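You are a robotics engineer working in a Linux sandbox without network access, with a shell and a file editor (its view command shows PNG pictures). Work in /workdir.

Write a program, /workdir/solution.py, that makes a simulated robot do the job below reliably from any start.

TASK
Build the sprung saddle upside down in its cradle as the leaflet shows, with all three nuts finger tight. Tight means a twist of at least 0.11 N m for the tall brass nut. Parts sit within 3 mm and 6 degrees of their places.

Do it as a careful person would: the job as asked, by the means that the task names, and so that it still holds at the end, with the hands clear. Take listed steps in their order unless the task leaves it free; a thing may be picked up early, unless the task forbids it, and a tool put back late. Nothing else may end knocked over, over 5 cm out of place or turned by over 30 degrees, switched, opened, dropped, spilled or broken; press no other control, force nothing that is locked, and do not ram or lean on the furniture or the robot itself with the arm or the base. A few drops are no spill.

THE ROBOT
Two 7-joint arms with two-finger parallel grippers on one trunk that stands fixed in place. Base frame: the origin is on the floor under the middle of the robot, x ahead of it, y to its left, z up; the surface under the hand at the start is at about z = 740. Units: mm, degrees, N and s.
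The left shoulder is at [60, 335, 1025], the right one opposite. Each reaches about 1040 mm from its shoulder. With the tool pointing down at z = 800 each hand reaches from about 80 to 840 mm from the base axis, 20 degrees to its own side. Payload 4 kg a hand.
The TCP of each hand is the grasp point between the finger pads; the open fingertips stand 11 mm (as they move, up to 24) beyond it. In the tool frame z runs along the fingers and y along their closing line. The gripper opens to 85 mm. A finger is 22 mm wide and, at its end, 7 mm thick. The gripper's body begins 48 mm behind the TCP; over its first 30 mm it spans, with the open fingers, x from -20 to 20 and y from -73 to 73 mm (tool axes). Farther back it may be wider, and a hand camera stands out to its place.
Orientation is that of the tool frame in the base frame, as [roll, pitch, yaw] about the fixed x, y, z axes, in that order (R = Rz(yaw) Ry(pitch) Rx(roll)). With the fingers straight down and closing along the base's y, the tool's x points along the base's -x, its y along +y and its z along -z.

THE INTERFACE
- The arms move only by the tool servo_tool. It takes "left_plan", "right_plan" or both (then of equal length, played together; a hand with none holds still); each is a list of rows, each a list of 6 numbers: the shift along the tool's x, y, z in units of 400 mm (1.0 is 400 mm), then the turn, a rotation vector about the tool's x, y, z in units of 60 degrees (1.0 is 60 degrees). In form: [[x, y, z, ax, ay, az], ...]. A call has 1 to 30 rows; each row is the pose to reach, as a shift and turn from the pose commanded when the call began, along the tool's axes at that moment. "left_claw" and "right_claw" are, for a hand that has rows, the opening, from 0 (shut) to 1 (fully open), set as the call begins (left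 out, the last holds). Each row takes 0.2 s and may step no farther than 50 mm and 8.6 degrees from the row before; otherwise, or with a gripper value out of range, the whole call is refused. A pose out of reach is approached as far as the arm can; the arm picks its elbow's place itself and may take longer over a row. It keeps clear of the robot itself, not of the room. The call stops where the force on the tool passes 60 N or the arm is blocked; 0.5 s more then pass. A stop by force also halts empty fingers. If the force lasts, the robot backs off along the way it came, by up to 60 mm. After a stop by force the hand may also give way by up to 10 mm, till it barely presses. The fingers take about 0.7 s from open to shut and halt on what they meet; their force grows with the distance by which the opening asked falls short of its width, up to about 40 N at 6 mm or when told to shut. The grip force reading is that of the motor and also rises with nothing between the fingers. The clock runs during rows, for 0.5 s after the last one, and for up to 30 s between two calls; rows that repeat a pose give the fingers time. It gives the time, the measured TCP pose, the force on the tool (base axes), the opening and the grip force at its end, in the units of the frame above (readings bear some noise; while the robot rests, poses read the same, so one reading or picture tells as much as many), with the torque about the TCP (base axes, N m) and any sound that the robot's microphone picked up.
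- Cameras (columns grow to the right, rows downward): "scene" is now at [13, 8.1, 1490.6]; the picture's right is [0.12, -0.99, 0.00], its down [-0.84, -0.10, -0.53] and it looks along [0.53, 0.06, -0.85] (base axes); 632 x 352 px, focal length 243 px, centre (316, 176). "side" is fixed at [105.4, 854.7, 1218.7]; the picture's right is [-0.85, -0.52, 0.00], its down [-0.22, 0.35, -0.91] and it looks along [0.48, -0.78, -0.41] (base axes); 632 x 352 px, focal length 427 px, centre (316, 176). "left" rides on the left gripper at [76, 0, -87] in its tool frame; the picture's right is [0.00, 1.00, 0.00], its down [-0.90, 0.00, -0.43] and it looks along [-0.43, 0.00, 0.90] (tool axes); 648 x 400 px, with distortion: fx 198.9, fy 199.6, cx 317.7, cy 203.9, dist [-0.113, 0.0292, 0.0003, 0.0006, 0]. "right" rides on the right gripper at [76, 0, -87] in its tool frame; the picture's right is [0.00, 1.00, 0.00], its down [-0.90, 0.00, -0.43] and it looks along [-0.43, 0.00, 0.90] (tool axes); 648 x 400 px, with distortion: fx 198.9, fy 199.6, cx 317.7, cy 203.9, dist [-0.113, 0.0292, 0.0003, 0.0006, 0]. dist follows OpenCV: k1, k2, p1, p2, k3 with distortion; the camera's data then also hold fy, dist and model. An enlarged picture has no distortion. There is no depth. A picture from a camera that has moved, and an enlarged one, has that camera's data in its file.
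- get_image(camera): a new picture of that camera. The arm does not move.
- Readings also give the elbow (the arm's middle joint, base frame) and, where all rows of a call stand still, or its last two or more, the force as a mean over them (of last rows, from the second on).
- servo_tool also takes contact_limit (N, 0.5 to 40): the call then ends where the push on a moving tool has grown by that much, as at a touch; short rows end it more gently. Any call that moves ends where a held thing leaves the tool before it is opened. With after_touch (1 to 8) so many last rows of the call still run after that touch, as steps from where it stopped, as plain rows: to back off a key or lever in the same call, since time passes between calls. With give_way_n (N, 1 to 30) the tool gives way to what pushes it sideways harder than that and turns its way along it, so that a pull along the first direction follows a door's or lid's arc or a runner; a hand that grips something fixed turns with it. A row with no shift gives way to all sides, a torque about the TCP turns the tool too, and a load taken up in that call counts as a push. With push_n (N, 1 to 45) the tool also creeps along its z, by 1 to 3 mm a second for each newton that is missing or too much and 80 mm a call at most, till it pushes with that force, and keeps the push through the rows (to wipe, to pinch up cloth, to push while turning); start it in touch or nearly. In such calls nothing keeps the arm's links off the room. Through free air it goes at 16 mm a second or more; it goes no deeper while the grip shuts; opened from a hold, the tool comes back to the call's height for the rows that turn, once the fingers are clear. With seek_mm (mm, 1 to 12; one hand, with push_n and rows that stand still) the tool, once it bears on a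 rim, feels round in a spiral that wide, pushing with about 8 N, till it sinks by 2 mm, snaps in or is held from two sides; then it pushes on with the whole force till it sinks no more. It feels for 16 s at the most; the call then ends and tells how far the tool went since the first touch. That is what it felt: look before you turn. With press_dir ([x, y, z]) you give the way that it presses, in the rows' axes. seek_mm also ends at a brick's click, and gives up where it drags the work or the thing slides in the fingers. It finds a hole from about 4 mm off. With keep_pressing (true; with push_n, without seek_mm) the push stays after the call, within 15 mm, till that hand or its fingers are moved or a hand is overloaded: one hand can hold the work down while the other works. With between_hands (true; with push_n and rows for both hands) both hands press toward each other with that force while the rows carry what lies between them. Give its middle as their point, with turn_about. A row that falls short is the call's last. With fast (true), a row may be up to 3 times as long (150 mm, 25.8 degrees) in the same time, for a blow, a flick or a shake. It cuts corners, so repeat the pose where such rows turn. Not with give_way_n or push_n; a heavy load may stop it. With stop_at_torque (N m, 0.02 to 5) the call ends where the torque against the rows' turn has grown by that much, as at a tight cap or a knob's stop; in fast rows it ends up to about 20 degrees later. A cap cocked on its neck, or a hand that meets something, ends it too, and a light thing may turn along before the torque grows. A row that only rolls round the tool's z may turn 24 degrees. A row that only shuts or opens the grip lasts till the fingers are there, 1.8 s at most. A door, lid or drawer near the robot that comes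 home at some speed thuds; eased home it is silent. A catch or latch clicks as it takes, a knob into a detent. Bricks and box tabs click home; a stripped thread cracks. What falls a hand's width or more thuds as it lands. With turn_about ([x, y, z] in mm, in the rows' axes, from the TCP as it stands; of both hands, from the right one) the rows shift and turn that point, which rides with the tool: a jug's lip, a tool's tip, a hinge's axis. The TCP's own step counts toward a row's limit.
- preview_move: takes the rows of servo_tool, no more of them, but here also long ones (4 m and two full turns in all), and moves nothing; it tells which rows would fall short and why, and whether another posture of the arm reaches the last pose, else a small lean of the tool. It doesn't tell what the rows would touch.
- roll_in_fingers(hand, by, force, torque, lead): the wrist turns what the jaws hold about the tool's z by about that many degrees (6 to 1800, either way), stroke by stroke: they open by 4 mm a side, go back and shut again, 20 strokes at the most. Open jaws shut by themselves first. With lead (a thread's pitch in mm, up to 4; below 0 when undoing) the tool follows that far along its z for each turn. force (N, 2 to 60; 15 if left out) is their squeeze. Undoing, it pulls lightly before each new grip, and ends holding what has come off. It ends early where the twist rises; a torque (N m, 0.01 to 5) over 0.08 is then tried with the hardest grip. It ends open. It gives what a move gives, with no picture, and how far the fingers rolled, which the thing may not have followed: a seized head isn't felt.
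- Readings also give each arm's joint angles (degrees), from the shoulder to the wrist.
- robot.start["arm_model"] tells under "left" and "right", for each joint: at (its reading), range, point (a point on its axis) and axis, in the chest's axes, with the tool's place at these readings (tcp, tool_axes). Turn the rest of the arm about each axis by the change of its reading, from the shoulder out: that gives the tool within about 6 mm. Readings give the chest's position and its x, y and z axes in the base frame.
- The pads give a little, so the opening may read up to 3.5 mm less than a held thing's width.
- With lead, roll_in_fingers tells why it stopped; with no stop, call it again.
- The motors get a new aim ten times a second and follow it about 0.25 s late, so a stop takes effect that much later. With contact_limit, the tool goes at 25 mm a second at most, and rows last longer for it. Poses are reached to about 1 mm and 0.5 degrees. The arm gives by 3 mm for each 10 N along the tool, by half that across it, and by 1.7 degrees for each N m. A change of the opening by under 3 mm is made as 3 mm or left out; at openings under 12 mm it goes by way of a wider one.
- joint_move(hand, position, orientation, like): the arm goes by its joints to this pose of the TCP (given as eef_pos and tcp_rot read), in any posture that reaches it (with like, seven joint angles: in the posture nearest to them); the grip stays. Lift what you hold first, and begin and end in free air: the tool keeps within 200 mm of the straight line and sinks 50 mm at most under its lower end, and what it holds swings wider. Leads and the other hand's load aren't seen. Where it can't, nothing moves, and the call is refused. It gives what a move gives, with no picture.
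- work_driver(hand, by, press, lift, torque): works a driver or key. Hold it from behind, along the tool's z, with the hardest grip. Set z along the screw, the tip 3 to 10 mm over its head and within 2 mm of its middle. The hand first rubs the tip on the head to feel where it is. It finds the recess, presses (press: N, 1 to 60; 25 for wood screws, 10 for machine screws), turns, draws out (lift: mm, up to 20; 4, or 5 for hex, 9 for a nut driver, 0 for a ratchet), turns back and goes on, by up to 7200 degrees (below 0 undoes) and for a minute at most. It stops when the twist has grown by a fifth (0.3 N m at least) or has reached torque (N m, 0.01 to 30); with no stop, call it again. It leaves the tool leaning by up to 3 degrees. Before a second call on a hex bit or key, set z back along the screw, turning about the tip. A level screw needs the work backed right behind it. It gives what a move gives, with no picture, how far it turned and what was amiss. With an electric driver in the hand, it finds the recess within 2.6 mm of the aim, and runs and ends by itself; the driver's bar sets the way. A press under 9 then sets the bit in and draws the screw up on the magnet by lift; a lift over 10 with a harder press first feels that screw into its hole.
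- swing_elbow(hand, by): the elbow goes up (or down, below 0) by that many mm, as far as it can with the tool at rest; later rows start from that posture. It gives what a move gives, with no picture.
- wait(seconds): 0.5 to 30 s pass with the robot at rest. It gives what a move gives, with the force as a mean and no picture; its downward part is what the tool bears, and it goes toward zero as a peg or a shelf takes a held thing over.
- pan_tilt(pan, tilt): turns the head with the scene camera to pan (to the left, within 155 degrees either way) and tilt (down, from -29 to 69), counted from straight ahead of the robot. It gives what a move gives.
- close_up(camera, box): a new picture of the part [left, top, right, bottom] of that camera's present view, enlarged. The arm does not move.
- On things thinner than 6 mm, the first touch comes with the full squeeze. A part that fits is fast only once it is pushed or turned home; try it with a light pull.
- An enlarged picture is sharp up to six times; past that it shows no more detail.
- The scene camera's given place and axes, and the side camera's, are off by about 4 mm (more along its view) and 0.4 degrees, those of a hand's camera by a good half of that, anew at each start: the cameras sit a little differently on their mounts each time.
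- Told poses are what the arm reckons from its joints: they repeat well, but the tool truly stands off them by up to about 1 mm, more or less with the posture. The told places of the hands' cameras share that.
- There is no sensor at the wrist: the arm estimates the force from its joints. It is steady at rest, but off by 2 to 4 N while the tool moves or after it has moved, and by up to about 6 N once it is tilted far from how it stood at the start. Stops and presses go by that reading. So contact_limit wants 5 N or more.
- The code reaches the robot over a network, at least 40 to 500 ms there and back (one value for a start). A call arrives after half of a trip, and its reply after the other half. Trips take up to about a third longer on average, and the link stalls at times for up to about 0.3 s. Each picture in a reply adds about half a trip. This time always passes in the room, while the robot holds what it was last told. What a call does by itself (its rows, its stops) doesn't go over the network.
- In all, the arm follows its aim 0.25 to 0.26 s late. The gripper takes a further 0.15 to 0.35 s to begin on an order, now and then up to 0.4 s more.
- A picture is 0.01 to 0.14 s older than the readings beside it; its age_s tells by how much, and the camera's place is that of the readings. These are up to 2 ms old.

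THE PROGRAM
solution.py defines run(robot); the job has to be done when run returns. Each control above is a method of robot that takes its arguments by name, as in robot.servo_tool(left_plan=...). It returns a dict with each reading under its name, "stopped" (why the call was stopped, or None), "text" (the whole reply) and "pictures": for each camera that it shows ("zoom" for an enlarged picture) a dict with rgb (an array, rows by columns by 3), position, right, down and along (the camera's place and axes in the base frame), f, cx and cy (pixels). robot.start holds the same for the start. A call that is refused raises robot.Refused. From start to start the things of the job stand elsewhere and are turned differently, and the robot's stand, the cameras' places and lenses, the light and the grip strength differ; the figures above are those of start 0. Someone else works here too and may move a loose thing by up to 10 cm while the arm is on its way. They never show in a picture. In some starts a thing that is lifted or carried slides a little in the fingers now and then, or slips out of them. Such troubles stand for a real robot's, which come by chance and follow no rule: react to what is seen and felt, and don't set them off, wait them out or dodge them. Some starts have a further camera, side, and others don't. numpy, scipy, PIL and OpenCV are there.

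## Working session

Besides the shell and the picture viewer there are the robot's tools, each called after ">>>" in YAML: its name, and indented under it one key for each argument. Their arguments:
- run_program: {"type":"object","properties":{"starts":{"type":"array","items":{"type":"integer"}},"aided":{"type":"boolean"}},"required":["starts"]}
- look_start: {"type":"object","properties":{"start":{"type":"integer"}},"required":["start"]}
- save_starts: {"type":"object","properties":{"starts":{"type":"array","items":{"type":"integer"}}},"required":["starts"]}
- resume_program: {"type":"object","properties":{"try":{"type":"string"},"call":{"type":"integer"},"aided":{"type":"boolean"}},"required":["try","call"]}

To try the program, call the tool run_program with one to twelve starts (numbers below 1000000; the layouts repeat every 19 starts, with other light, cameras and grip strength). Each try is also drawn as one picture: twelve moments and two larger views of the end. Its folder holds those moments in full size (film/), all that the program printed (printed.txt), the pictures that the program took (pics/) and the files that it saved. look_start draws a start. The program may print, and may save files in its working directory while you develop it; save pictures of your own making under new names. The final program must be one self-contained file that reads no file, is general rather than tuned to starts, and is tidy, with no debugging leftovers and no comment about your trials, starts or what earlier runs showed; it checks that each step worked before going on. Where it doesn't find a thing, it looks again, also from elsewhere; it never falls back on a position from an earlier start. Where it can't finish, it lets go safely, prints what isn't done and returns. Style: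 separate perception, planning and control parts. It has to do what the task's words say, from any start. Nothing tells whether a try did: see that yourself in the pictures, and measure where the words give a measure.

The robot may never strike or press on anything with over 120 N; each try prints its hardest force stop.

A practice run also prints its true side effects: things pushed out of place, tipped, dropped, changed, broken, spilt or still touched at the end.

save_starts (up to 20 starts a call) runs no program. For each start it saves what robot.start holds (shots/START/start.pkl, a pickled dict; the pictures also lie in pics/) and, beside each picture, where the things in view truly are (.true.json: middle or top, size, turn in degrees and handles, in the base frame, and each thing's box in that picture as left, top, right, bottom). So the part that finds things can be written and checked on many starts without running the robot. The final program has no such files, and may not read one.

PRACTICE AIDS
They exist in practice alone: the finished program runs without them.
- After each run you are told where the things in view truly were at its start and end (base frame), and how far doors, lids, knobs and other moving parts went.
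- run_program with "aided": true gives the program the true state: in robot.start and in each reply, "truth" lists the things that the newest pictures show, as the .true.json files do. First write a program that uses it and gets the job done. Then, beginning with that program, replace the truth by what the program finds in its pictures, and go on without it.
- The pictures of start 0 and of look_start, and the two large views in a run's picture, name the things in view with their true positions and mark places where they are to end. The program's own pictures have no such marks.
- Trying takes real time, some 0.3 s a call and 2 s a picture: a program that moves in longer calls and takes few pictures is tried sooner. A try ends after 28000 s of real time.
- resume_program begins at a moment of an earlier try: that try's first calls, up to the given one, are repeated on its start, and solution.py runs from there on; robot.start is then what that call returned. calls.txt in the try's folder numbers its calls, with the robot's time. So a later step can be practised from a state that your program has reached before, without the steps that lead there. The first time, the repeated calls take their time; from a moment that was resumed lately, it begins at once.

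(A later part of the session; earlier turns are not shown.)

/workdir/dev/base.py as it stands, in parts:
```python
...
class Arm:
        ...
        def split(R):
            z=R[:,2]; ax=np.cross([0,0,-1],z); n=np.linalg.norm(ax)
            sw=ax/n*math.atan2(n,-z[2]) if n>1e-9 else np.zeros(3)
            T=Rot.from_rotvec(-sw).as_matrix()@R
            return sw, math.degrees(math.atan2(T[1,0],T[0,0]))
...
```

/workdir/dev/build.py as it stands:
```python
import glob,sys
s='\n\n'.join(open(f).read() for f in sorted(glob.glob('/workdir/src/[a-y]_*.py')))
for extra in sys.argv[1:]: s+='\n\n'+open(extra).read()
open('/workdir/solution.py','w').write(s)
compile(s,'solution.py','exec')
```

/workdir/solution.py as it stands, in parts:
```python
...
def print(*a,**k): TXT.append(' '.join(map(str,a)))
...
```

>>> run_program:
  starts: [227,228,229,230,231,232,233,234,235,236]
  aided: true

```text
start 227: the program ran to its end; ended at 1398 s after 483 calls; force stops 0; side effects: none; picture: runs/027_start227/film.png
truly, at the start (base frame, mm): black spring seat middle [625.0, -65.0, 765.0], turned -90.0 degrees; orange buffer middle [383.0, 112.0, 767.0], turned -95.0 degrees; chrome coil spring middle [793.0, -170.0, 763.0], turned -52.0 degrees; silver spring cap middle [625.0, -140.0, 764.0], turned -90.0 degrees; black spring seat middle [555.0, -65.0, 765.0], turned -90.0 degrees; orange buffer middle [422.0, -253.0, 767.0], turned 103.0 degrees; chrome coil spring middle [391.0, -13.0, 772.0], turned -3.0 degrees; silver spring cap middle [555.0, -140.0, 764.0], turned -90.0 degrees; white nose bush middle [363.0, -129.0, 751.0], turned 23.0 degrees; black rail frame middle [500.0, 390.0, 780.0], turned 0.0 degrees; red reflector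 bracket middle [505.0, 530.0, 778.0], turned -90.0 degrees; tall brass nut middle [670.0, -235.0, 754.0], turned -110.0 degrees; tall brass nut middle [493.0, -324.0, 745.0], turned 121.0 degrees; tall brass nut middle [509.0, -115.0, 754.0], turned 75.0 degrees; brown saddle top middle [555.0, 145.0, 803.0], turned -90.0 degrees; saddle job board middle [525.0, 145.0, 768.0], turned -90.0 degrees
truly, at the end (base frame, mm): black spring seat middle [500.0, 67.0, 793.0], turned -91.0 degrees; orange buffer middle [609.0, 67.0, 815.0], turned -89.0 degrees; chrome coil spring middle [499.0, 68.0, 816.0], turned 44.0 degrees; silver spring cap middle [500.0, 67.0, 838.0], turned -60.0 degrees; black spring seat middle [610.0, 67.0, 793.0], turned -73.0 degrees; orange buffer middle [500.0, 67.0, 815.0], turned 120.0 degrees; chrome coil spring middle [611.0, 66.0, 816.0], turned 12.0 degrees; silver spring cap middle [610.0, 67.0, 838.0], turned -75.0 degrees; white nose bush middle [555.0, 243.0, 800.0], turned 68.0 degrees; black rail frame middle [555.0, 155.0, 830.0], turned -90.0 degrees; red reflector bracket middle [555.0, 67.0, 863.0], turned -90.0 degrees; tall brass nut middle [500.0, 67.0, 854.0], turned -91.0 degrees; tall brass nut middle [555.0, 243.0, 820.0], turned -177.0 degrees; tall brass nut middle [610.0, 67.0, 854.0], turned 118.0 degrees
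The saddle is built and its three nuts are tight. 1397.6 END real 2197 cpu 65 rss 306

start 228: the program ran to its end; ended at 1269 s after 464 calls; force stops 0; side effects: none; picture: runs/027_start228/film.png
truly, at the start (base frame, mm): black spring seat middle [625.0, -115.0, 765.0], turned -90.0 degrees; orange buffer middle [388.0, 57.0, 767.0], turned -4.0 degrees; chrome coil spring middle [362.0, -105.0, 769.0], turned 72.0 degrees; silver spring cap middle [625.0, -190.0, 764.0], turned -90.0 degrees; black spring seat middle [555.0, -115.0, 765.0], turned -90.0 degrees; orange buffer middle [400.0, -167.0, 767.0], turned 150.0 degrees; chrome coil spring middle [443.0, -380.0, 763.0], turned 80.0 degrees; silver spring cap middle [555.0, -190.0, 764.0], turned -90.0 degrees; white nose bush middle [640.0, -364.0, 751.0], turned -25.0 degrees; black rail frame middle [500.0, 340.0, 780.0], turned 0.0 degrees; red reflector bracket middle [505.0, 480.0, 778.0], turned -90.0 degrees; tall brass nut middle [649.0, -298.0, 754.0], turned 105.0 degrees; tall brass nut middle [496.0, -86.0, 754.0], turned -149.0 degrees; tall brass nut middle [484.0, -235.0, 754.0], turned -132.0 degrees; brown saddle top middle [555.0, 95.0, 803.0], turned -90.0 degrees; saddle job board middle [525.0, 95.0, 768.0], turned -90.0 degrees
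truly, at the end (base frame, mm): black spring seat middle [501.0, 17.0, 793.0], turned -90.0 degrees; orange buffer middle [500.0, 17.0, 815.0], turned -3.0 degrees; chrome coil spring middle [500.0, 17.0, 816.0], turned 21.0 degrees; silver spring cap middle [500.0, 17.0, 838.0], turned -75.0 degrees; black spring seat middle [610.0, 17.0, 793.0], turned -105.0 degrees; orange buffer middle [611.0, 17.0, 815.0], turned -180.0 degrees; chrome coil spring middle [610.0, 17.0, 816.0], turned 116.0 degrees; silver spring cap middle [611.0, 17.0, 838.0], turned -75.0 degrees; white nose bush middle [555.0, 193.0, 800.0], turned 36.0 degrees; black rail frame middle [556.0, 105.0, 830.0], turned -90.0 degrees; red reflector bracket middle [556.0, 17.0, 863.0], turned -90.0 degrees; tall brass nut middle [555.0, 193.0, 820.0], turned -177.0 degrees; tall brass nut middle [610.0, 17.0, 854.0], turned -142.0 degrees; tall brass nut middle [500.0, 17.0, 854.0], turned -162.0 degrees
The saddle is built and its three nuts are tight. 1268.6 END real 2084 cpu 74 rss 305

start 229: the program ran to its end; ended at 1387 s after 475 calls; force stops 0; side effects: none; picture: runs/027_start229/film.png
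truly, at the start (base frame, mm): black spring seat middle [525.0, -115.0, 765.0], turned -90.0 degrees; orange buffer middle [243.0, -257.0, 758.0], turned -93.0 degrees; chrome coil spring middle [280.0, -71.0, 772.0], turned -10.0 degrees; silver spring cap middle [525.0, -190.0, 764.0], turned -90.0 degrees; black spring seat middle [455.0, -115.0, 765.0], turned -90.0 degrees; orange buffer middle [425.0, -359.0, 758.0], turned -2.0 degrees; chrome coil spring middle [320.0, -268.0, 772.0], turned -146.0 degrees; silver spring cap middle [455.0, -190.0, 764.0], turned -90.0 degrees; white nose bush middle [563.0, -314.0, 760.0], turned 60.0 degrees; black rail frame middle [400.0, 340.0, 780.0], turned 0.0 degrees; red reflector bracket middle [405.0, 480.0, 778.0], turned -90.0 degrees; tall brass nut middle [584.0, -192.0, 749.0], turned -143.0 degrees; tall brass nut middle [628.0, -141.0, 745.0], turned 44.0 degrees; tall brass nut middle [460.0, -256.0, 754.0], turned 59.0 degrees; saddle leaflet middle [717.0, 132.0, 873.0], turned -84.0 degrees; brown saddle top middle [455.0, 95.0, 803.0], turned -90.0 degrees
truly, at the end (base frame, mm): black spring seat middle [400.0, 17.0, 793.0], turned -90.0 degrees; orange buffer middle [510.0, 18.0, 815.0], turned -62.0 degrees; chrome coil spring middle [401.0, 18.0, 816.0], turned -15.0 degrees; silver spring cap middle [400.0, 17.0, 838.0], turned -60.0 degrees; black spring seat middle [510.0, 18.0, 793.0], turned -90.0 degrees; orange buffer middle [400.0, 18.0, 815.0], turned 43.0 degrees; chrome coil spring middle [510.0, 18.0, 816.0], turned -115.0 degrees; silver spring cap middle [510.0, 18.0, 838.0], turned -75.0 degrees; white nose bush middle [454.0, 194.0, 800.0], turned 106.0 degrees; black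 rail frame middle [455.0, 106.0, 830.0], turned -90.0 degrees; red reflector bracket middle [456.0, 17.0, 863.0], turned -90.0 degrees; tall brass nut middle [455.0, 193.0, 820.0], turned -59.0 degrees; tall brass nut middle [400.0, 17.0, 854.0], turned -34.0 degrees; tall brass nut middle [510.0, 17.0, 854.0], turned 17.0 degrees
The saddle is built and its three nuts are tight. 1386.7 END real 2255 cpu 184 rss 311

start 230: the program ran to its end; ended at 1599 s after 631 calls; force stops 0; side effects: none; picture: runs/027_start230/film.png
truly, at the start (base frame, mm): black spring seat middle [525.0, -165.0, 765.0], turned -90.0 degrees; orange buffer middle [249.0, -48.0, 751.0], turned -95.0 degrees; chrome coil spring middle [393.0, -162.0, 772.0], turned -76.0 degrees; silver spring cap middle [525.0, -240.0, 764.0], turned -90.0 degrees; black spring seat middle [455.0, -165.0, 765.0], turned -90.0 degrees; orange buffer middle [251.0, 157.0, 758.0], turned 117.0 degrees; chrome coil spring middle [468.0, -383.0, 768.0], turned 1.0 degrees; silver spring cap middle [455.0, -240.0, 764.0], turned -90.0 degrees; white nose bush middle [455.0, -329.0, 760.0], turned 161.0 degrees; black rail frame middle [400.0, 290.0, 780.0], turned 0.0 degrees; red reflector bracket middle [405.0, 430.0, 778.0], turned -90.0 degrees; tall brass nut middle [251.0, -356.0, 745.0], turned 74.0 degrees; tall brass nut middle [698.0, -283.0, 745.0], turned 24.0 degrees; tall brass nut middle [311.0, -118.0, 754.0], turned 145.0 degrees; brown saddle top middle [455.0, 45.0, 803.0], turned -90.0 degrees; saddle leaflet middle [736.0, 24.0, 873.0], turned -96.0 degrees
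truly, at the end (base frame, mm): black spring seat middle [400.0, -33.0, 793.0], turned -90.0 degrees; orange buffer middle [400.0, -33.0, 815.0], turned 45.0 degrees; chrome coil spring middle [509.0, -33.0, 816.0], turned -117.0 degrees; silver spring cap middle [400.0, -33.0, 838.0], turned -30.0 degrees; black spring seat middle [509.0, -33.0, 793.0], turned -30.0 degrees; orange buffer middle [509.0, -33.0, 815.0], turned 72.0 degrees; chrome coil spring middle [401.0, -33.0, 816.0], turned 145.0 degrees; silver spring cap middle [510.0, -33.0, 838.0], turned -75.0 degrees; white nose bush middle [455.0, 143.0, 800.0], turned -140.0 degrees; black rail frame middle [455.0, 55.0, 830.0], turned -90.0 degrees; red reflector bracket middle [455.0, -33.0, 863.0], turned -90.0 degrees; tall brass nut middle [455.0, 143.0, 820.0], turned 121.0 degrees; tall brass nut middle [400.0, -33.0, 854.0], turned 88.0 degrees; tall brass nut middle [510.0, -34.0, 854.0], turned 95.0 degrees
The saddle is built and its three nuts are tight. 1598.7 END real 2417 cpu 187 rss 310

start 231: the program ran to its end; ended at 1374 s after 466 calls; force stops 0; side effects: none; picture: runs/027_start231/film.png
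truly, at the start (base frame, mm): black spring seat middle [575.0, -115.0, 765.0], turned -90.0 degrees; orange buffer middle [673.0, -171.0, 758.0], turned -73.0 degrees; chrome coil spring middle [477.0, -271.0, 772.0], turned 174.0 degrees; silver spring cap middle [575.0, -190.0, 764.0], turned -90.0 degrees; black spring seat middle [505.0, -115.0, 765.0], turned -90.0 degrees; orange buffer middle [368.0, 216.0, 767.0], turned 50.0 degrees; chrome coil spring middle [623.0, -256.0, 772.0], turned -97.0 degrees; silver spring cap middle [505.0, -190.0, 764.0], turned -90.0 degrees; white nose bush middle [296.0, -94.0, 751.0], turned 144.0 degrees; black rail frame middle [450.0, 340.0, 780.0], turned 0.0 degrees; red reflector bracket middle [455.0, 480.0, 778.0], turned -90.0 degrees; tall brass nut middle [316.0, -284.0, 749.0], turned 166.0 degrees; tall brass nut middle [622.0, -89.0, 754.0], turned 68.0 degrees; tall brass nut middle [289.0, -251.0, 745.0], turned 86.0 degrees; brown saddle top middle [505.0, 95.0, 803.0], turned -90.0 degrees; saddle job board middle [475.0, 95.0, 768.0], turned -90.0 degrees
truly, at the end (base frame, mm): black spring seat middle [450.0, 18.0, 793.0], turned -91.0 degrees; orange buffer middle [450.0, 17.0, 815.0], turned -28.0 degrees; chrome coil spring middle [450.0, 17.0, 816.0], turned -145.0 degrees; silver spring cap middle [450.0, 18.0, 838.0], turned -60.0 degrees; black spring seat middle [559.0, 17.0, 793.0], turned -105.0 degrees; orange buffer middle [560.0, 17.0, 815.0], turned 35.0 degrees; chrome coil spring middle [559.0, 18.0, 816.0], turned -72.0 degrees; silver spring cap middle [559.0, 18.0, 838.0], turned -75.0 degrees; white nose bush middle [505.0, 193.0, 800.0], turned 173.0 degrees; black rail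 frame middle [505.0, 106.0, 830.0], turned -90.0 degrees; red reflector bracket middle [505.0, 18.0, 863.0], turned -90.0 degrees; tall brass nut middle [450.0, 18.0, 854.0], turned -146.0 degrees; tall brass nut middle [560.0, 17.0, 854.0], turned 37.0 degrees; tall brass nut middle [505.0, 193.0, 820.0], turned 59.0 degrees
The saddle is built and its three nuts are tight. 1373.9 END real 2146 cpu 70 rss 311

start 232: the program ran to its end; ended at 1266 s after 431 calls; force stops 0; side effects: none; picture: runs/027_start232/film.png
truly, at the start (base frame, mm): black spring seat middle [575.0, -115.0, 765.0], turned -90.0 degrees; orange buffer middle [619.0, -247.0, 767.0], turned -140.0 degrees; chrome coil spring middle [357.0, -66.0, 772.0], turned 51.0 degrees; silver spring cap middle [575.0, -190.0, 764.0], turned -90.0 degrees; black spring seat middle [505.0, -115.0, 765.0], turned -90.0 degrees; orange buffer middle [413.0, -127.0, 767.0], turned 45.0 degrees; chrome coil spring middle [439.0, -350.0, 763.0], turned 21.0 degrees; silver spring cap middle [505.0, -190.0, 764.0], turned -90.0 degrees; white nose bush middle [357.0, -6.0, 760.0], turned -129.0 degrees; black rail frame middle [450.0, 340.0, 780.0], turned 0.0 degrees; red reflector bracket middle [455.0, 480.0, 778.0], turned -90.0 degrees; tall brass nut middle [766.0, -187.0, 745.0], turned -100.0 degrees; tall brass nut middle [427.0, -216.0, 754.0], turned -144.0 degrees; tall brass nut middle [368.0, -152.0, 754.0], turned -99.0 degrees; brown saddle top middle [505.0, 95.0, 803.0], turned -90.0 degrees; saddle job board middle [475.0, 95.0, 768.0], turned -90.0 degrees
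truly, at the end (base frame, mm): black spring seat middle [450.0, 17.0, 793.0], turned -91.0 degrees; orange buffer middle [560.0, 17.0, 815.0], turned -125.0 degrees; chrome coil spring middle [559.0, 17.0, 816.0], turned 36.0 degrees; silver spring cap middle [450.0, 17.0, 838.0], turned -60.0 degrees; black spring seat middle [560.0, 17.0, 793.0], turned -105.0 degrees; orange buffer middle [450.0, 17.0, 815.0], turned 60.0 degrees; chrome coil spring middle [450.0, 17.0, 816.0], turned 61.0 degrees; silver spring cap middle [560.0, 17.0, 838.0], turned -75.0 degrees; white nose bush middle [505.0, 193.0, 800.0], turned -129.0 degrees; black rail frame middle [505.0, 105.0, 830.0], turned -90.0 degrees; red reflector bracket middle [506.0, 17.0, 863.0], turned -90.0 degrees; tall brass nut middle [505.0, 193.0, 820.0], turned -177.0 degrees; tall brass nut middle [450.0, 17.0, 854.0], turned -154.0 degrees; tall brass nut middle [560.0, 17.0, 854.0], turned -144.0 degrees
The saddle is built and its three nuts are tight. 1265.9 END real 2127 cpu 59 rss 305

start 233: the program ran to its end; ended at 1286 s after 479 calls; force stops 0; side effects: none; picture: runs/027_start233/film.png
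truly, at the start (base frame, mm): black spring seat middle [525.0, -265.0, 765.0], turned -90.0 degrees; orange buffer middle [349.0, -497.0, 751.0], turned 168.0 degrees; chrome coil spring middle [352.0, -340.0, 772.0], turned -56.0 degrees; silver spring cap middle [525.0, -340.0, 764.0], turned -90.0 degrees; black spring seat middle [455.0, -265.0, 765.0], turned -90.0 degrees; orange buffer middle [277.0, -236.0, 767.0], turned 16.0 degrees; chrome coil spring middle [589.0, -431.0, 769.0], turned 42.0 degrees; silver spring cap middle [455.0, -340.0, 764.0], turned -90.0 degrees; white nose bush middle [496.0, -553.0, 751.0], turned -87.0 degrees; black rail frame middle [400.0, 190.0, 780.0], turned 0.0 degrees; red reflector bracket middle [405.0, 330.0, 778.0], turned -90.0 degrees; tall brass nut middle [402.0, -498.0, 745.0], turned 10.0 degrees; tall brass nut middle [288.0, -166.0, 754.0], turned -165.0 degrees; tall brass nut middle [446.0, -433.0, 754.0], turned -127.0 degrees; brown saddle top middle [455.0, -55.0, 803.0], turned -90.0 degrees; saddle job board middle [425.0, -55.0, 768.0], turned -90.0 degrees
truly, at the end (base frame, mm): black spring seat middle [399.0, -132.0, 793.0], turned -106.0 degrees; orange buffer middle [400.0, -133.0, 815.0], turned 29.0 degrees; chrome coil spring middle [509.0, -133.0, 816.0], turned -30.0 degrees; silver spring cap middle [400.0, -132.0, 838.0], turned -68.0 degrees; black spring seat middle [510.0, -133.0, 793.0], turned -105.0 degrees; orange buffer middle [510.0, -133.0, 815.0], turned 17.0 degrees; chrome coil spring middle [399.0, -133.0, 816.0], turned 85.0 degrees; silver spring cap middle [510.0, -133.0, 838.0], turned -61.0 degrees; white nose bush middle [455.0, 43.0, 800.0], turned -12.0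 degrees; black rail frame middle [455.0, -44.0, 830.0], turned -90.0 degrees; red reflector bracket middle [455.0, -133.0, 863.0], turned -90.0 degrees; tall brass nut middle [455.0, 43.0, 820.0], turned 120.0 degrees; tall brass nut middle [509.0, -133.0, 854.0], turned 146.0 degrees; tall brass nut middle [399.0, -133.0, 854.0], turned -159.0 degrees
The saddle is built and its three nuts are tight. 1286.4 END real 2140 cpu 71 rss 302

start 234: the program ran to its end; ended at 1307 s after 492 calls; force stops 0; side effects: none; picture: runs/027_start234/film.png
truly, at the start (base frame, mm): black spring seat middle [575.0, -215.0, 765.0], turned -90.0 degrees; orange buffer middle [529.0, -472.0, 758.0], turned -173.0 degrees; chrome coil spring middle [645.0, -388.0, 768.0], turned -165.0 degrees; silver spring cap middle [575.0, -290.0, 764.0], turned -90.0 degrees; black spring seat middle [505.0, -215.0, 765.0], turned -90.0 degrees; orange buffer middle [373.0, 13.0, 767.0], turned -163.0 degrees; chrome coil spring middle [320.0, -406.0, 769.0], turned -82.0 degrees; silver spring cap middle [505.0, -290.0, 764.0], turned -90.0 degrees; white nose bush middle [422.0, -467.0, 751.0], turned -131.0 degrees; black rail frame middle [450.0, 240.0, 780.0], turned 0.0 degrees; red reflector bracket middle [455.0, 380.0, 778.0], turned -90.0 degrees; tall brass nut middle [307.0, -191.0, 747.0], turned -86.0 degrees; tall brass nut middle [352.0, -323.0, 754.0], turned 45.0 degrees; tall brass nut middle [426.0, -177.0, 754.0], turned 96.0 degrees; brown saddle top middle [505.0, -5.0, 803.0], turned -90.0 degrees; saddle job board middle [475.0, -5.0, 768.0], turned -90.0 degrees
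truly, at the end (base frame, mm): black spring seat middle [450.0, -83.0, 793.0], turned -105.0 degrees; orange buffer middle [450.0, -83.0, 815.0], turned -128.0 degrees; chrome coil spring middle [450.0, -82.0, 816.0], turned -124.0 degrees; silver spring cap middle [450.0, -82.0, 838.0], turned -60.0 degrees; black spring seat middle [559.0, -83.0, 793.0], turned -105.0 degrees; orange buffer middle [560.0, -83.0, 815.0], turned -178.0 degrees; chrome coil spring middle [559.0, -83.0, 816.0], turned -78.0 degrees; silver spring cap middle [560.0, -83.0, 838.0], turned -60.0 degrees; white nose bush middle [506.0, 93.0, 800.0], turned -71.0 degrees; black rail frame middle [505.0, 5.0, 830.0], turned -90.0 degrees; red reflector bracket middle [505.0, -83.0, 863.0], turned -90.0 degrees; tall brass nut middle [505.0, 93.0, 820.0], turned 107.0 degrees; tall brass nut middle [450.0, -83.0, 854.0], turned 36.0 degrees; tall brass nut middle [560.0, -83.0, 854.0], turned 128.0 degrees
The saddle is built and its three nuts are tight. 1307.4 END real 2063 cpu 82 rss 303

start 235: the program ran to its end; ended at 1296 s after 486 calls; force stops 0; side effects: none; picture: runs/027_start235/film.png
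truly, at the start (base frame, mm): black spring seat middle [575.0, -165.0, 765.0], turned -90.0 degrees; orange buffer middle [300.0, 77.0, 751.0], turned -95.0 degrees; chrome coil spring middle [311.0, -81.0, 769.0], turned -144.0 degrees; silver spring cap middle [575.0, -240.0, 764.0], turned -90.0 degrees; black spring seat middle [505.0, -165.0, 765.0], turned -90.0 degrees; orange buffer middle [416.0, -352.0, 767.0], turned -85.0 degrees; chrome coil spring middle [555.0, -303.0, 772.0], turned -100.0 degrees; silver spring cap middle [505.0, -240.0, 764.0], turned -90.0 degrees; white nose bush middle [662.0, -401.0, 751.0], turned -172.0 degrees; black rail frame middle [450.0, 290.0, 780.0], turned 0.0 degrees; red reflector bracket middle [455.0, 430.0, 778.0], turned -90.0 degrees; tall brass nut middle [615.0, -310.0, 754.0], turned 160.0 degrees; tall brass nut middle [297.0, -188.0, 745.0], turned 53.0 degrees; tall brass nut middle [433.0, -423.0, 745.0], turned -137.0 degrees; brown saddle top middle [505.0, 45.0, 803.0], turned -90.0 degrees; saddle job board middle [475.0, 45.0, 768.0], turned -90.0 degrees
truly, at the end (base frame, mm): black spring seat middle [450.0, -32.0, 793.0], turned -91.0 degrees; orange buffer middle [450.0, -32.0, 815.0], turned 90.0 degrees; chrome coil spring middle [450.0, -32.0, 816.0], turned -116.0 degrees; silver spring cap middle [450.0, -32.0, 838.0], turned -75.0 degrees; black spring seat middle [560.0, -32.0, 793.0], turned -106.0 degrees; orange buffer middle [559.0, -32.0, 815.0], turned -57.0 degrees; chrome coil spring middle [560.0, -32.0, 816.0], turned -100.0 degrees; silver spring cap middle [560.0, -32.0, 838.0], turned -75.0 degrees; white nose bush middle [505.0, 144.0, 800.0], turned -126.0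 degrees; black rail frame middle [505.0, 56.0, 830.0], turned -90.0 degrees; red reflector bracket middle [505.0, -32.0, 863.0], turned -90.0 degrees; tall brass nut middle [560.0, -33.0, 854.0], turned 158.0 degrees; tall brass nut middle [450.0, -32.0, 854.0], turned 37.0 degrees; tall brass nut middle [505.0, 144.0, 820.0], turned -120.0 degrees
The saddle is built and its three nuts are tight. 1296.3 END real 2187 cpu 71 rss 301

start 236: the program ran to its end; ended at 1254 s after 412 calls; force stops 0; side effects: none; picture: runs/027_start236/film.png
truly, at the start (base frame, mm): black spring seat middle [525.0, -65.0, 765.0], turned -90.0 degrees; orange buffer middle [305.0, -155.0, 767.0], turned -157.0 degrees; chrome coil spring middle [669.0, -218.0, 763.0], turned -175.0 degrees; silver spring cap middle [525.0, -140.0, 764.0], turned -90.0 degrees; black spring seat middle [455.0, -65.0, 765.0], turned -90.0 degrees; orange buffer middle [416.0, -330.0, 758.0], turned -81.0 degrees; chrome coil spring middle [303.0, 146.0, 772.0], turned -2.0 degrees; silver spring cap middle [455.0, -140.0, 764.0], turned -90.0 degrees; white nose bush middle [696.0, -154.0, 751.0], turned 147.0 degrees; black rail frame middle [400.0, 390.0, 780.0], turned 0.0 degrees; red reflector bracket middle [405.0, 530.0, 778.0], turned -90.0 degrees; tall brass nut middle [471.0, -319.0, 745.0], turned 147.0 degrees; tall brass nut middle [371.0, -193.0, 754.0], turned -79.0 degrees; tall brass nut middle [286.0, -20.0, 754.0], turned 138.0 degrees; brown saddle top middle [455.0, 145.0, 803.0], turned -90.0 degrees; saddle job board middle [425.0, 145.0, 768.0], turned -90.0 degrees
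truly, at the end (base frame, mm): black spring seat middle [400.0, 68.0, 793.0], turned -75.0 degrees; orange buffer middle [510.0, 68.0, 815.0], turned -142.0 degrees; chrome coil spring middle [400.0, 68.0, 816.0], turned -121.0 degrees; silver spring cap middle [400.0, 68.0, 838.0], turned -60.0 degrees; black spring seat middle [510.0, 68.0, 793.0], turned -91.0 degrees; orange buffer middle [400.0, 68.0, 815.0], turned -36.0 degrees; chrome coil spring middle [510.0, 68.0, 816.0], turned -1.0 degrees; silver spring cap middle [510.0, 68.0, 838.0], turned -75.0 degrees; white nose bush middle [455.0, 244.0, 800.0], turned -138.0 degrees; black rail frame middle [455.0, 155.0, 830.0], turned -90.0 degrees; red reflector bracket middle [455.0, 67.0, 863.0], turned -90.0 degrees; tall brass nut middle [455.0, 243.0, 820.0], turned -178.0 degrees; tall brass nut middle [510.0, 67.0, 854.0], turned -95.0 degrees; tall brass nut middle [400.0, 67.0, 854.0], turned 96.0 degrees
The saddle is built and its three nuts are tight. 1253.8 END real 1986 cpu 52 rss 311
```

```bash
cd /workdir; grep "HITCH\|Giving\|!!" runs/027_start*/trace.txt | cut -c10-230; grep -c "seek_mm" runs/027_start*/trace.txt; grep "again" runs/027_start*/trace.txt | grep -v board | grep "tilt [1-9]" | cut -c10-140 | head -60
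```

```text
start227/trace.txt: 191.0 HITCH buffer on the far rear stud the buffer is no longer where it was [-103. -398.   92.] w 37.1
start228/trace.txt: 271.6 HITCH coil spring on the near rear stud the right arm stopped: stopped in row 17 (right hand): the held thing left the tool; the commanded pose is now the measured one [  27. -370.   68.] w 20.4
start229/trace.txt: 463.7 HITCH reflector bracket on its studs the left arm stopped: stopped in row 20 (left hand): the held thing left the tool; the commanded pose is now the measured one [-14. 107. 155.] w 0.0
start229/trace.txt: 537.3 HITCH reflector bracket on its studs the fingers did not close on the reflector bracket [ -7. 156.  36.] w 0.0
start230/trace.txt: 446.0 HITCH spring cap on the near rear stud the right arm stopped: stopped in row 5 (right hand): the held thing left the tool; the commanded pose is now the measured one [  52. -229.  101.] w 33.3
start230/trace.txt: 477.1 HITCH spring cap on the near rear stud the right arm stopped: stopped in row 6 (right hand): the held thing left the tool; the commanded pose is now the measured one [  17. -188.  112.] w 34.0
start230/trace.txt: 649.3 HITCH reflector bracket on its studs the reflector bracket does not come up with the hand [-19. 378.  78.] w 0.0
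start230/trace.txt: 864.1 HITCH nut on the far rear stud the fingers did not close on the nut [-114. -163.   26.] w 0.0
start233/trace.txt: 576.0 HITCH nut on the far rear stud the nut is no longer where it was [  22. -378.   82.] w 28.4
start234/trace.txt: 564.7 HITCH nut on the far rear stud the fingers did not close on the nut [-122. -318.   26.] w 0.0
start235/trace.txt: 151.8 HITCH buffer on the far rear stud the buffer is no longer where it was [ -59. -397.   93.] w 37.3
runs/027_start227/trace.txt:3
runs/027_start228/trace.txt:0
runs/027_start229/trace.txt:0
runs/027_start230/trace.txt:3
runs/027_start231/trace.txt:0
runs/027_start232/trace.txt:0
runs/027_start233/trace.txt:1
runs/027_start234/trace.txt:0
runs/027_start235/trace.txt:1
runs/027_start236/trace.txt:0
start228/trace.txt: 258.6   again 0.34 [0.95 0.38 0.01] | true [-0.81 -0.05 -1.52] tilt 20 # 60
start228/trace.txt: 307.8   again 0.46 [0.53 0.86 0.01] | true [-0.48  0.41 -0.6 ] tilt 90 # 78
start228/trace.txt: 343.9   again 0.40 [-0.04  0.94  0.  ] | true [ 0.61  1.29 -0.62] tilt 180 # 86
start229/trace.txt:1126.5   again 0.65 [ 0.21 -0.22 -0.08] | true [-0.77 -0.52 -0.1 ] tilt 37 # 156
start230/trace.txt: 192.1   again 0.70 [ 0.58  0.55 -0.18] | true [-0.56 -0.34 -0.23] tilt 90 # 44
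start230/trace.txt: 229.8   again 0.72 [ 0.01 -0.26 -0.  ] | true [-0.04  0.63  0.03] tilt 180 # 50
start230/trace.txt: 347.8   again 0.35 [ 0.07 -0.91 -0.24] | true [-0.16  1.07  0.21] tilt 16 # 72
start230/trace.txt: 498.8   again 0.55 [-0.62 -0.03  0.41] | true [1.25 0.39 1.11] tilt 36 # 118
start230/trace.txt: 719.8   again 0.38 [0.28 0.04 0.03] | true [ -0.08 -17.4    0.37] tilt 90 # 160
start230/trace.txt:1344.5   again 0.77 [ 0.36 -0.22 -0.13] | true [-0.4   0.23 -0.66] tilt 180 # 214
start230/trace.txt:1369.8   again 0.82 [ 0.02  0.04 -0.  ] | true [-0.3   0.14 -0.8 ] tilt 180 # 220
start231/trace.txt: 829.6   again 0.61 [ 0.07  0.72 -0.27] | true [-0.46 -1.03 -0.25] tilt 42 # 120
start233/trace.txt: 191.6   again 0.77 [ 0.47 -0.13 -0.02] | true [ 0.52  0.27 -0.58] tilt 90 # 46
start233/trace.txt: 315.3   again 0.41 [ 0.14 -0.02 -0.03] | true [ 0.12 -0.04  0.75] tilt 20 # 68
start234/trace.txt: 240.0   again 0.27 [-2.68 -1.53  0.42] | true [1.98 1.6  1.4 ] tilt 21 # 54
start234/trace.txt: 302.7   again 0.37 [ 0.09  0.57 -0.01] | true [ 0.5  -0.21  1.8 ] tilt 15 # 66
start234/trace.txt:1054.1   again 0.64 [ 0.57  0.22 -0.58] | true [-1.25 -0.69 -0.01] tilt 90 # 154
start234/trace.txt:1093.4   again 0.79 [ 0.33  0.06 -0.  ] | true [-0.1   0.08 -1.09] tilt 180 # 160
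start235/trace.txt: 214.2   again 0.71 [ 0.13 -0.12 -0.11] | true [-0.22  0.36 -0.97] tilt 90 # 58
start235/trace.txt: 252.5   again 0.73 [ 0.67 -0.15 -0.  ] | true [-1.18 -0.36 -0.65] tilt 180 # 64
start235/trace.txt: 339.4   again 0.26 [-1.82  1.41  0.04] | true [ 2.25 -1.01  0.67] tilt 19 # 82
```

View /workdir/runs/027_start230/film.png

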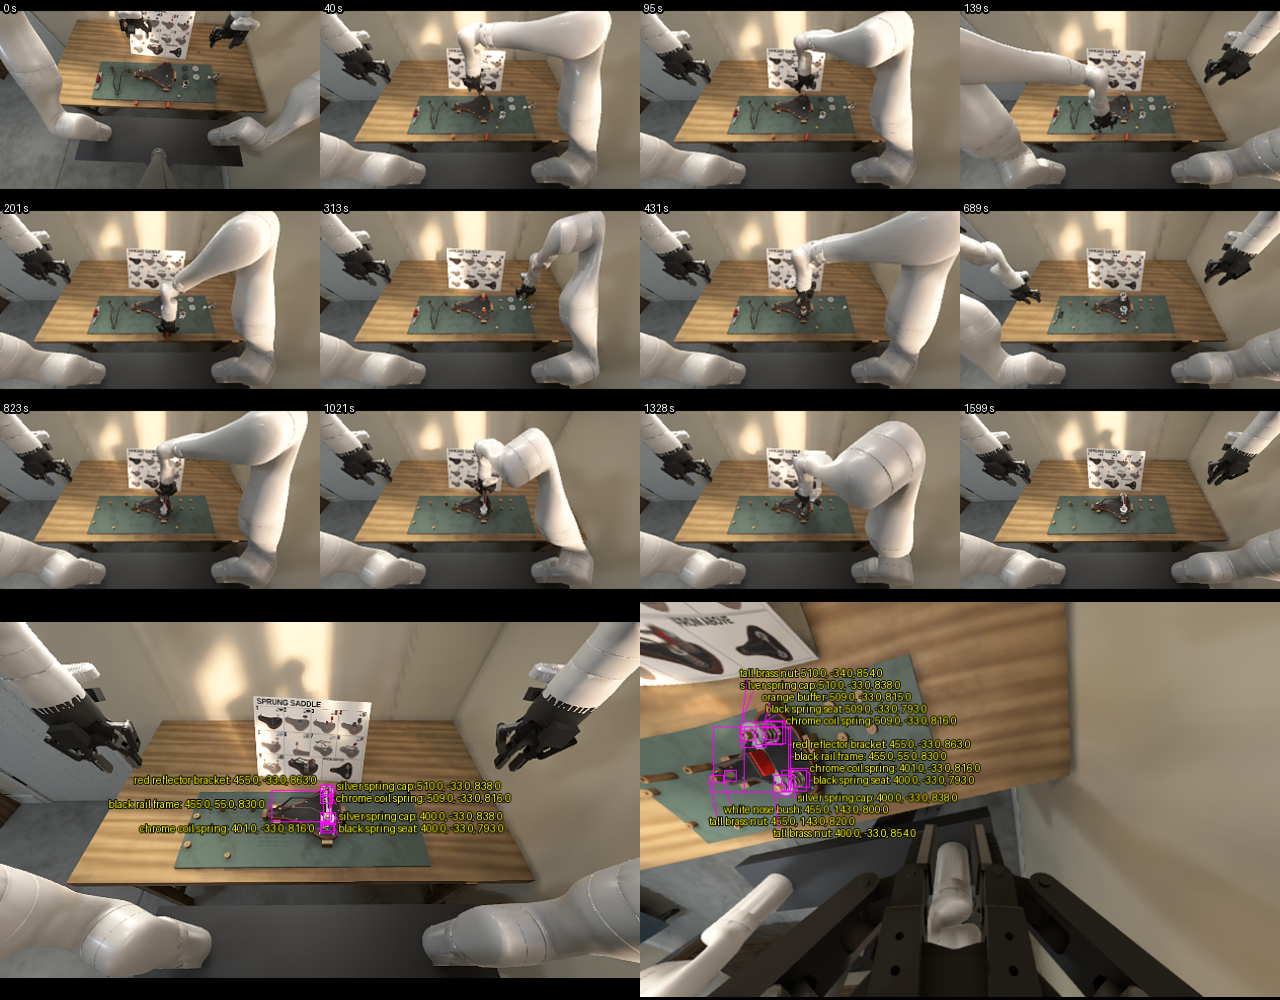

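```bash
cd /workdir; for s in 229 230 234; do grep -B5 -A3 "HITCH.*did not close" runs/027_start$s/trace.txt | cut -c1-230; echo; done; grep -A40 "463.7 HITCH" runs/027_start229/trace.txt | cut -c1-200 | head -40
```

```text
 470.4 sightings reflector bracket [(0.22, [-1.0, 165.0, 17.0]), (0.19, [-3.0, 168.0, 17.0]), (0.11, [23.0, 47.0, 45.0]), (0.1, [40.0, -27.0, 5.0])] [([-4.0, 163.0, 16.0], 0)] # [102]
 506.4   locate reflector bracket 0.54 [ -4. 164.  16.] moved [-3.07 -1.21 -1.04] tilt 0 colour [0.12, 0.28] | true [-0.04 -0.1   0.42] tilt 0 # 110
 506.4 -- plan_fitting reflector bracket on its studs reflector bracket [ -4. 164.  -1.] left g0 cost 3.3 lean 0/0 drop 0 to [ 27. -85. 133.]
 531.3   again 0.50 [-0.04 -0.15  0.  ] | true [ 0.04 -0.23 17.42] tilt 0 # 112
reflector bracket on its studs: the fingers did not close on the reflector bracket
 537.3 HITCH reflector bracket on its studs the fingers did not close on the reflector bracket [ -7. 156.  36.] w 0.0
 543.9 board_again 0.58 [ 0.6   0.37  0.02  0.   -0.    0.01] # 113
 543.9 TRUTH [([-38.0, 205.0, 16.0], 0)]
 543.9 sightings reflector bracket [(0.24, [-38.0, 208.0, 17.0]), (0.13, [48.0, 58.0, 5.0]), (0.11, [-39.0, 206.0, 17.0]), (0.1, [40.0, -26.0, 5.0])] [([-38.0, 205.0, 16.0], 0)] # [114]

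 843.4   locate nut 0.67 [-174. -401.   -4.] moved [ 0.86 -0.83  0.11] tilt 0 colour [1.0, 0.97] | true [-0.04  0.02 -0.79] tilt 180 # 177
 852.7   locate nut 0.72 [ 273. -328.   -4.] moved [-0.5   1.51  0.11] tilt 0 colour [0.93, 0.94] | true [ 0.06  0.29 -0.79] tilt 0 # 179
 852.7 -- plan_fitting nut on the far rear stud nut [-114. -163.    5.] right g0 cost 2.7 lean 0/0 drop 0 to [ 85. -78. 133.]
 858.0   again 0.80 [0.07 0.05 0.  ] | true [-0.47 -0.08 -0.79] tilt 0 # 181
nut on the far rear stud: the fingers did not close on the nut
 864.1 HITCH nut on the far rear stud the fingers did not close on the nut [-114. -163.   26.] w 0.0
 870.7 board_again 0.64 [-0.13 -0.49  0.    0.02  0.    0.11] # 182
 870.7 TRUTH [([-174.0, -401.0, -4.0], 180), ([273.0, -328.0, -4.0], 0), ([-107.0, -102.0, 5.0], 0)]
 870.7 sightings nut [(0.52, [-107.0, -102.0, 6.0]), (0.18, [15.0, 79.0, 7.0]), (0.17, [95.0, -277.0, 19.0]), (0.15, [26.0, -276.0, 19.0])] [([-174.0, -401.0, -4.0], 180), ([273.0, -328.0, -4.0], 0), ([-107.0, -102.0, 5.0], 0)] # 

 547.3   locate nut 0.64 [ -49. -171.    5.] moved [ 0.78  0.78 -0.05] tilt 0 colour [0.98, 0.93] | true [-0.14 -0.31 -1.09] tilt 0 # 117
 554.3   locate nut 0.66 [-167. -185.   -2.] moved [ 1.36  0.22 -0.05] tilt 90 colour [0.98, 1.0] | true [-0.68 -0.47 -0.59] tilt 90 # 119
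 554.3 -- plan_fitting nut on the far rear stud nut [-123. -318.    6.] right g0 cost 3.2 lean 0/0 drop 0 to [ 85. -78. 133.]
 558.5   again 0.82 [ 0.22  0.05 -0.  ] | true [-0.63 -0.04 -1.13] tilt 0 # 121
nut on the far rear stud: the fingers did not close on the nut
 564.7 HITCH nut on the far rear stud the fingers did not close on the nut [-122. -318.   26.] w 0.0
 571.3 board_again 0.63 [0.08 0.52 0.04 0.   0.   0.07] # 122
 571.3 TRUTH [([-168.0, -186.0, -3.0], 90), ([-99.0, -370.0, 4.0], 0), ([-49.0, -172.0, 4.0], 0)]
 571.3 sightings nut [(0.59, [-99.0, -369.0, 6.0]), (0.24, [-57.0, 419.0, -2.0]), (0.23, [22.0, 710.0, -2.0]), (0.22, [27.0, -276.0, 19.0])] [([-168.0, -186.0, -3.0], 90), ([-99.0, -370.0, 4.0], 0), ([-49.0, -172.0, 4.0], 0)] # [1

 463.7 HITCH reflector bracket on its studs the left arm stopped: stopped in row 20 (left hand): the held thing left the tool; the commanded pose is now the measured one [-14. 107. 155.] w 0.0
 470.4 board_again 0.59 [ 0.61  0.36  0.03  0.   -0.    0.01] # 101
 470.4 TRUTH [([-4.0, 163.0, 16.0], 0)]
 470.4 sightings reflector bracket [(0.22, [-1.0, 165.0, 17.0]), (0.19, [-3.0, 168.0, 17.0]), (0.11, [23.0, 47.0, 45.0]), (0.1, [40.0, -27.0, 5.0])] [([-4.0, 163.0, 16.0], 0)] # [102]
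 506.4   locate reflector bracket 0.54 [ -4. 164.  16.] moved [-3.07 -1.21 -1.04] tilt 0 colour [0.12, 0.28] | true [-0.04 -0.1   0.42] tilt 0 # 110
 506.4 -- plan_fitting reflector bracket on its studs reflector bracket [ -4. 164.  -1.] left g0 cost 3.3 lean 0/0 drop 0 to [ 27. -85. 133.]
 531.3   again 0.50 [-0.04 -0.15  0.  ] | true [ 0.04 -0.23 17.42] tilt 0 # 112
reflector bracket on its studs: the fingers did not close on the reflector bracket
 537.3 HITCH reflector bracket on its studs the fingers did not close on the reflector bracket [ -7. 156.  36.] w 0.0
 543.9 board_again 0.58 [ 0.6   0.37  0.02  0.   -0.    0.01] # 113
 543.9 TRUTH [([-38.0, 205.0, 16.0], 0)]
 543.9 sightings reflector bracket [(0.24, [-38.0, 208.0, 17.0]), (0.13, [48.0, 58.0, 5.0]), (0.11, [-39.0, 206.0, 17.0]), (0.1, [40.0, -26.0, 5.0])] [([-38.0, 205.0, 16.0], 0)] # [114]
 579.7   locate reflector bracket 0.53 [-39. 206.  16.] moved [-0.59 -2.01 -1.13] tilt 0 colour [0.11, 0.29] | true [ 0.21 -0.48  0.5 ] tilt 0 # 122
 579.7 -- plan_fitting reflector bracket on its studs reflector bracket [-39. 206.  -1.] left g0 cost 0.9 lean 0/0 drop 0 to [ 30. -85. 133.]
 602.0   again 0.47 [-0.3   0.08  0.  ] | true [ 0.48 -0.82 17.5 ] tilt 0 # 124
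 608.2   held 0.42 1 [0.01 0.14 0.  ] [ 0.01  0.3  -0.  ] w 10.8 | true [ 0.58 -0.23  0.5 ] tilt 0 # 125
 608.2   held 0.42 0 [-0.    0.01  0.37] [ 0.01 -0.33 -0.  ] w 10.8 | true [ 0.48 -0.22  0.87] tilt 0 # 126
 615.6   held 0.42 0 [ 0.   -0.03  0.57] [ 0.   -0.83  0.  ] w 10.8 | true [ 0.08 -0.49  1.73] tilt 0 # 127
 615.6   studs 0.75 [ 0.42 -0.16 -0.01] # 128
 620.9   lowered [-0.19 -0.2  -0.27] [-1.2  2.3  1.1]
 629.3   cant [0. 0. 0. 0. 0. 0.] [[0.47, 0.16], [0.57, 0.1]] | true [ 0.1  -1.32 17.32] tilt 0 # [130, 131]
 631.2   fitted reflector bracket 0.46 [ 0.01 -0.74 -0.52] | true [ 0.1  -1.32 17.32] tilt 0 # 132
 641.8   locate nut 0.74 [ 204. -235.   -4.] moved [ 0.31  0.37 -0.1 ] tilt 0 colour [0.99, 0.93] | true [-0.93 -1.08 -1.12] tilt 0 # 133
 641.8 -- plan_fitting nut on the far rear stud nut [  36. -351.    6.] right g0 cost 2.5 lean 0/0 drop 0 to [ 85. -78. 133.]
 645.9   again 0.84 [0.52 0.02 0.  ] | true [-1.46 -0.81 -1.22] tilt 0 # 135
 651.9   held 0.57 1 [-0.43  0.04 -0.  ] [-0.    0.07  0.  ] w 14.0 | true [-0.96 -0.83 -1.22] tilt 0 # 136
 651.9   held 0.56 0 [-0.    0.01  0.01] [-0.    0.06  0.  ] w 14.0 | true [-0.97 -0.82 -1.21] tilt 0 # 137
 659.2   held 0.49 0 [-0.   -0.09  0.06] [-0.    0.18  0.  ] w 14.0 | true [-0.54 -1.19 -1.06] tilt 0 # 138
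 659.2   studs 0.63 [0.65 1.01 0.  ] # 139
 664.6   lowered [ 0.61 -0.06  0.87] [-0.2 -2.7  4.7]
 712.7    * roll_in_fingers {'hand': 'right', 'by': 720.0, 'lead': 1.25, 'torque': 0.2} -> None [ 85. -78. 132.] z 881.4 F [1.1, -1.1, 1.8] w 22.0 ['fingers rolled: 720.0', 'strokes: 5']
 712.7   fitted nut 0.70 [ 0.65 -0.05  3.43] | true [-0.55 -1.29  4.84] tilt 0 # 140
 784.7    * roll_in_fingers {'hand': 'right', 'by': 900.0, 'lead': 1.25, 'torque': 0.2} -> None [ 85. -79. 128.] z 877.9 F [0.6, 0.5, 2.2] w 22.0 ['fingers rolled: 900.0', 'strokes: 6']
 784.7   fitted nut 0.86 [-0.07 -0.64  1.46] | true [-0.55 -1.29  1.84] tilt 0 # 141
 847.0    * roll_in_fingers {'hand': 'right', 'by': 709.6125306540889, 'lead': 1.25, 'torque': 0.2} -> the twist at the wrist rose to the torque asked for [ 85. -79. 128.] z 877.9 F [0.4, -1.1, -0.1] 
 847.0   fitted nut 0.80 [ 0.18 -0.17 -0.87] | true [-0.55 -1.29 -0.16] tilt 0 # 142
 868.0    * roll_in_fingers {'hand': 'right', 'by': 180.0, 'lead': 1.25, 'torque': 0.2} -> the twist at the wrist rose to the torque asked for [ 86. -79. 128.] z 877.8 F [-1.6, -0.7, 0.3] w 22.0 ['fin
 868.0   fitted nut 0.71 [-0.71 -0.23 -1.97] | true [-0.55 -1.29 -0.16] tilt 0 # 143
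 876.2   fitted nut 0.82 [-0.67 -0.09  1.14] | true [-0.55 -1.29 -0.16] tilt 0 # 144
 876.2 -- plan_fitting nut on the near rear stud nut [ 159. -288.   -0.] None
```

```bash
cd /workdir/dev; python3 build.py; cd ..; python3 - <<'E'
import ast,re,collections
s=open('solution.py').read(); t=ast.parse(s)
words=collections.Counter(re.findall(r'[A-Za-z_]\w*',s))
defs=[]
for n in ast.walk(t):
    if isinstance(n,(ast.FunctionDef,ast.ClassDef)): defs.append(n.name)
    elif isinstance(n,ast.Import): defs+=[a.asname or a.name for a in n.names]
    elif isinstance(n,ast.ImportFrom): defs+=[a.name for a in n.names]
    elif isinstance(n,ast.Name) and isinstance(n.ctx,ast.Store): defs.append(n.id)
    elif isinstance(n,ast.Attribute) and isinstance(n.ctx,ast.Store): defs.append(n.attr)
    elif isinstance(n,ast.arg): defs.append(n.arg)
print('once:',sorted({d for d in defs if words[d]<2}))
# unused locals
for f in ast.walk(t):
    if isinstance(f,ast.FunctionDef):
        st={n.id for n in ast.walk(f) if isinstance(n,ast.Name) and isinstance(n.ctx,ast.Store)}|{a.arg for a in f.args.args}
        ld={n.id for n in ast.walk(f) if isinstance(n,ast.Name) and isinstance(n.ctx,ast.Load)}
        u=st-ld-{'_','self'}
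        if u: print('unused in',f.name,u)
L=s.split('\n'); print(len(L),'lines; >120:',[(i+1,len(l)) for i,l in enumerate(L) if len(l)>120])
print([l.strip() for l in L if '#' in l and '====' not in l])
E
head -20 solution.py
```

```text
once: ['__str__']
unused in edges {'eye'}
unused in edges {'eye'}
unused in hides {'rays', 'reach'}
unused in edges {'eye'}
2301 lines; >120: [(594, 121), (601, 121), (617, 121), (810, 123), (834, 121), (940, 123), (1000, 126), (1059, 126), (1085, 121), (1106, 121), (1238, 139), (1370, 125), (1373, 127), (1376, 125), (1458, 127), (1492, 121), (1578, 128), (2010, 125), (2145, 123), (2164, 126)]
['# Geometry: poses and simple solids (mm and degrees throughout)', '# Models: the parts, the job board and the gripper', 'width: float            # between the pads', 'point: tuple            # what goes between the pads', 'bites: tuple            # how far the fingertips may reach past that point, best first', 'spins: tuple = None     # the turns about z at which the pads lie flat on the part; None for any', "endwise: bool = False   # the pads close along the part's z instead", 'spare: bool = False     # good only for moving the part to a clear spot', 'grips: list             # best first', 'rests: list             # the turns at which it lies still on level ground', 'topple: float           # from up to this tilt it falls upright', 'period: float = 0.0     # it looks the same after this turn about z; 0 if it is round', 'hull: list = None       # simpler solids that enclose it', "# The job board's frame has its origin in the middle of its top; the saddle's nose points along y.", '# The gripper, in the tool frame.', '# Perception: pictures, and fitting the edges of a model to them', '# Perception: where the board, the saddle and the parts are', 'located: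 bool = False   # seen from near by, not only from afar', 'perch: Step = None      # the step on whose stud it has come to rest short of its place', 'self.rests = list(RESTS)    # the pedestals whose parts have not been touched', 'self.mistaken = []          # parts that seemed to be there, but were not', 'self.shunned = []           # tool poses that did not work out', 'sunk = shifted(self.board, -1.7 * Z)    # the fingertips may graze these tops, but not their sides', '# Perception: how a loose part rests, told by its edges', '# Perception: spotting loose parts from afar, by their colour or as something new', '# Planning: what an arm can reach, and what the gripper must keep clear of', '# Planning: how to take a part and where to put it', 'drop: float     # how far the part falls when it is let go', '# Control: the arms, their grippers and the cameras', 'self.aim = self.at      # the commanded pose, from which rows are counted', '# The job: getting about and looking round', '# The job: handling the parts', '# The job: step by step through the leaflet']
import collections
import contextlib
import copy
import functools
import itertools
import math
from dataclasses import dataclass, field

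import cv2
import numpy as np
from scipy.spatial.transform import Rotation

# ======================================================================================
# Geometry: poses and simple solids (mm and degrees throughout)
# ======================================================================================

X, Y, Z = np.eye(3)


def unit(v):
```

```bash
cd /workdir; awk 'length>120{print FILENAME":"FNR": "$0}' src/*.py
```

```text
src/c_fit.py:97:         return [cv2.convertScaleAbs(cv2.blur(self.strength(gx * cos + gy * sin, gy * cos - gx * sin), (3, 3)), alpha=255)
src/c_fit.py:104:             self._maps[slack] = np.array([cv2.blur(cv2.dilate(edges, square), (slack | 1,) * 2) for edges in self.edges])
src/c_fit.py:120:         offsets = steps[1:-1] + np.clip(0.5 * (before - after) / np.minimum(before - 2 * here + after, -1e-9), -0.5, 0.5)
src/d_scene.py:66:             Body(part.kind.hull or part.kind.solids, part.at, 0.5 if part in self.fitted else 3.0 if part.located else 8.0)
src/d_scene.py:90:                 if part is not without and part.located and np.linalg.norm(part.middle - point) < 105 + part.kind.radius]
src/d_scene.py:196:     guesses = [board @ pose((210, 0, -BOARD_THICKNESS), turn(Z, yaw) @ turn(Y, LEAFLET_LEAN)) for yaw in range(-30, 31, 3)]
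src/d_tparts.py:55:         rotations += [lean @ turn(Z, spin) for lean in round_about(tilt, count, 180 if tilt == 90 else 360) for spin in spins]
src/d_tparts.py:114:         return max((fit_freely(views, kind, fit.at, others) for fit in rough(False) + rough(True)), key=lambda fit: fit.score)
src/d_tparts.py:140:     return {"brass": (yellow - red > 0.07) & (yellow > 0.2), "orange": red > 0.52, "red": (red > 0.55) & (yellow < 0.35),
src/d_tparts.py:161:     busy_now, busy_then = (cv2.GaussianBlur(np.abs(cv2.Laplacian(tones, -1)).sum(2), (0, 0), 9) for tones in (now, then))
src/e_plan.py:53:     return (max(0, across - 45) / 8 + max(0, reach - 680) / 15 + max(0, 300 - reach) / 20 + max(0, 22 - bend) / 10 + max(0, bend - 95) / 10
src/e_plan.py:185:         tools = [viewpoint(camera, target, distance + farther, outward + yaw, pitch, *direction) for direction in directions]
src/e_plan.py:188:             cost += 6 * np.mean([np.any([body.hides(patch, (tool @ camera)[:3, 3]) for body in screens], 0) for tool in tools])
src/e_plan.py:191:         if cost < math.inf and all(obstacles.gaps(tool, 60, 20).min() >= 19 and not obstacles.shuns(tool) for tool in tools):
src/e_plan.py:273:                 effort = choice + cost + fee + (lean / 40) ** 2 + max(strain(side, tool), strain(side, backed(tool, APPROACH)))
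src/e_plan.py:307:         room, opening = min((max(obstacles.crowding(backed(tool, back), grip.width + play) for back in (0, 25, APPROACH))
src/e_plan.py:393:         found = sorted((cost + (lean / 40) ** 2 + max(strain(side, tool_over(spot, yaw, lean, z)) for z in (20, 70)), spot, yaw)
src/h_job.py:222:         if np.linalg.norm(np.cross(carry(slide, self.load) - self.load, sight), axis=1).max() > 0.7 + self.kind.radius / 100:
src/h_job.py:357:             reply = arm.work("roll_in_fingers", hand=arm.side, by=360 * turns, lead=THREAD_PITCH, torque=TIGHTENING_TORQUE)
src/h_job.py:376:             here, there = (raised_clear(tool, hold.opening, hold.load, Obstacles(self.scene)) for tool in (arm.at, hold.pick))
```

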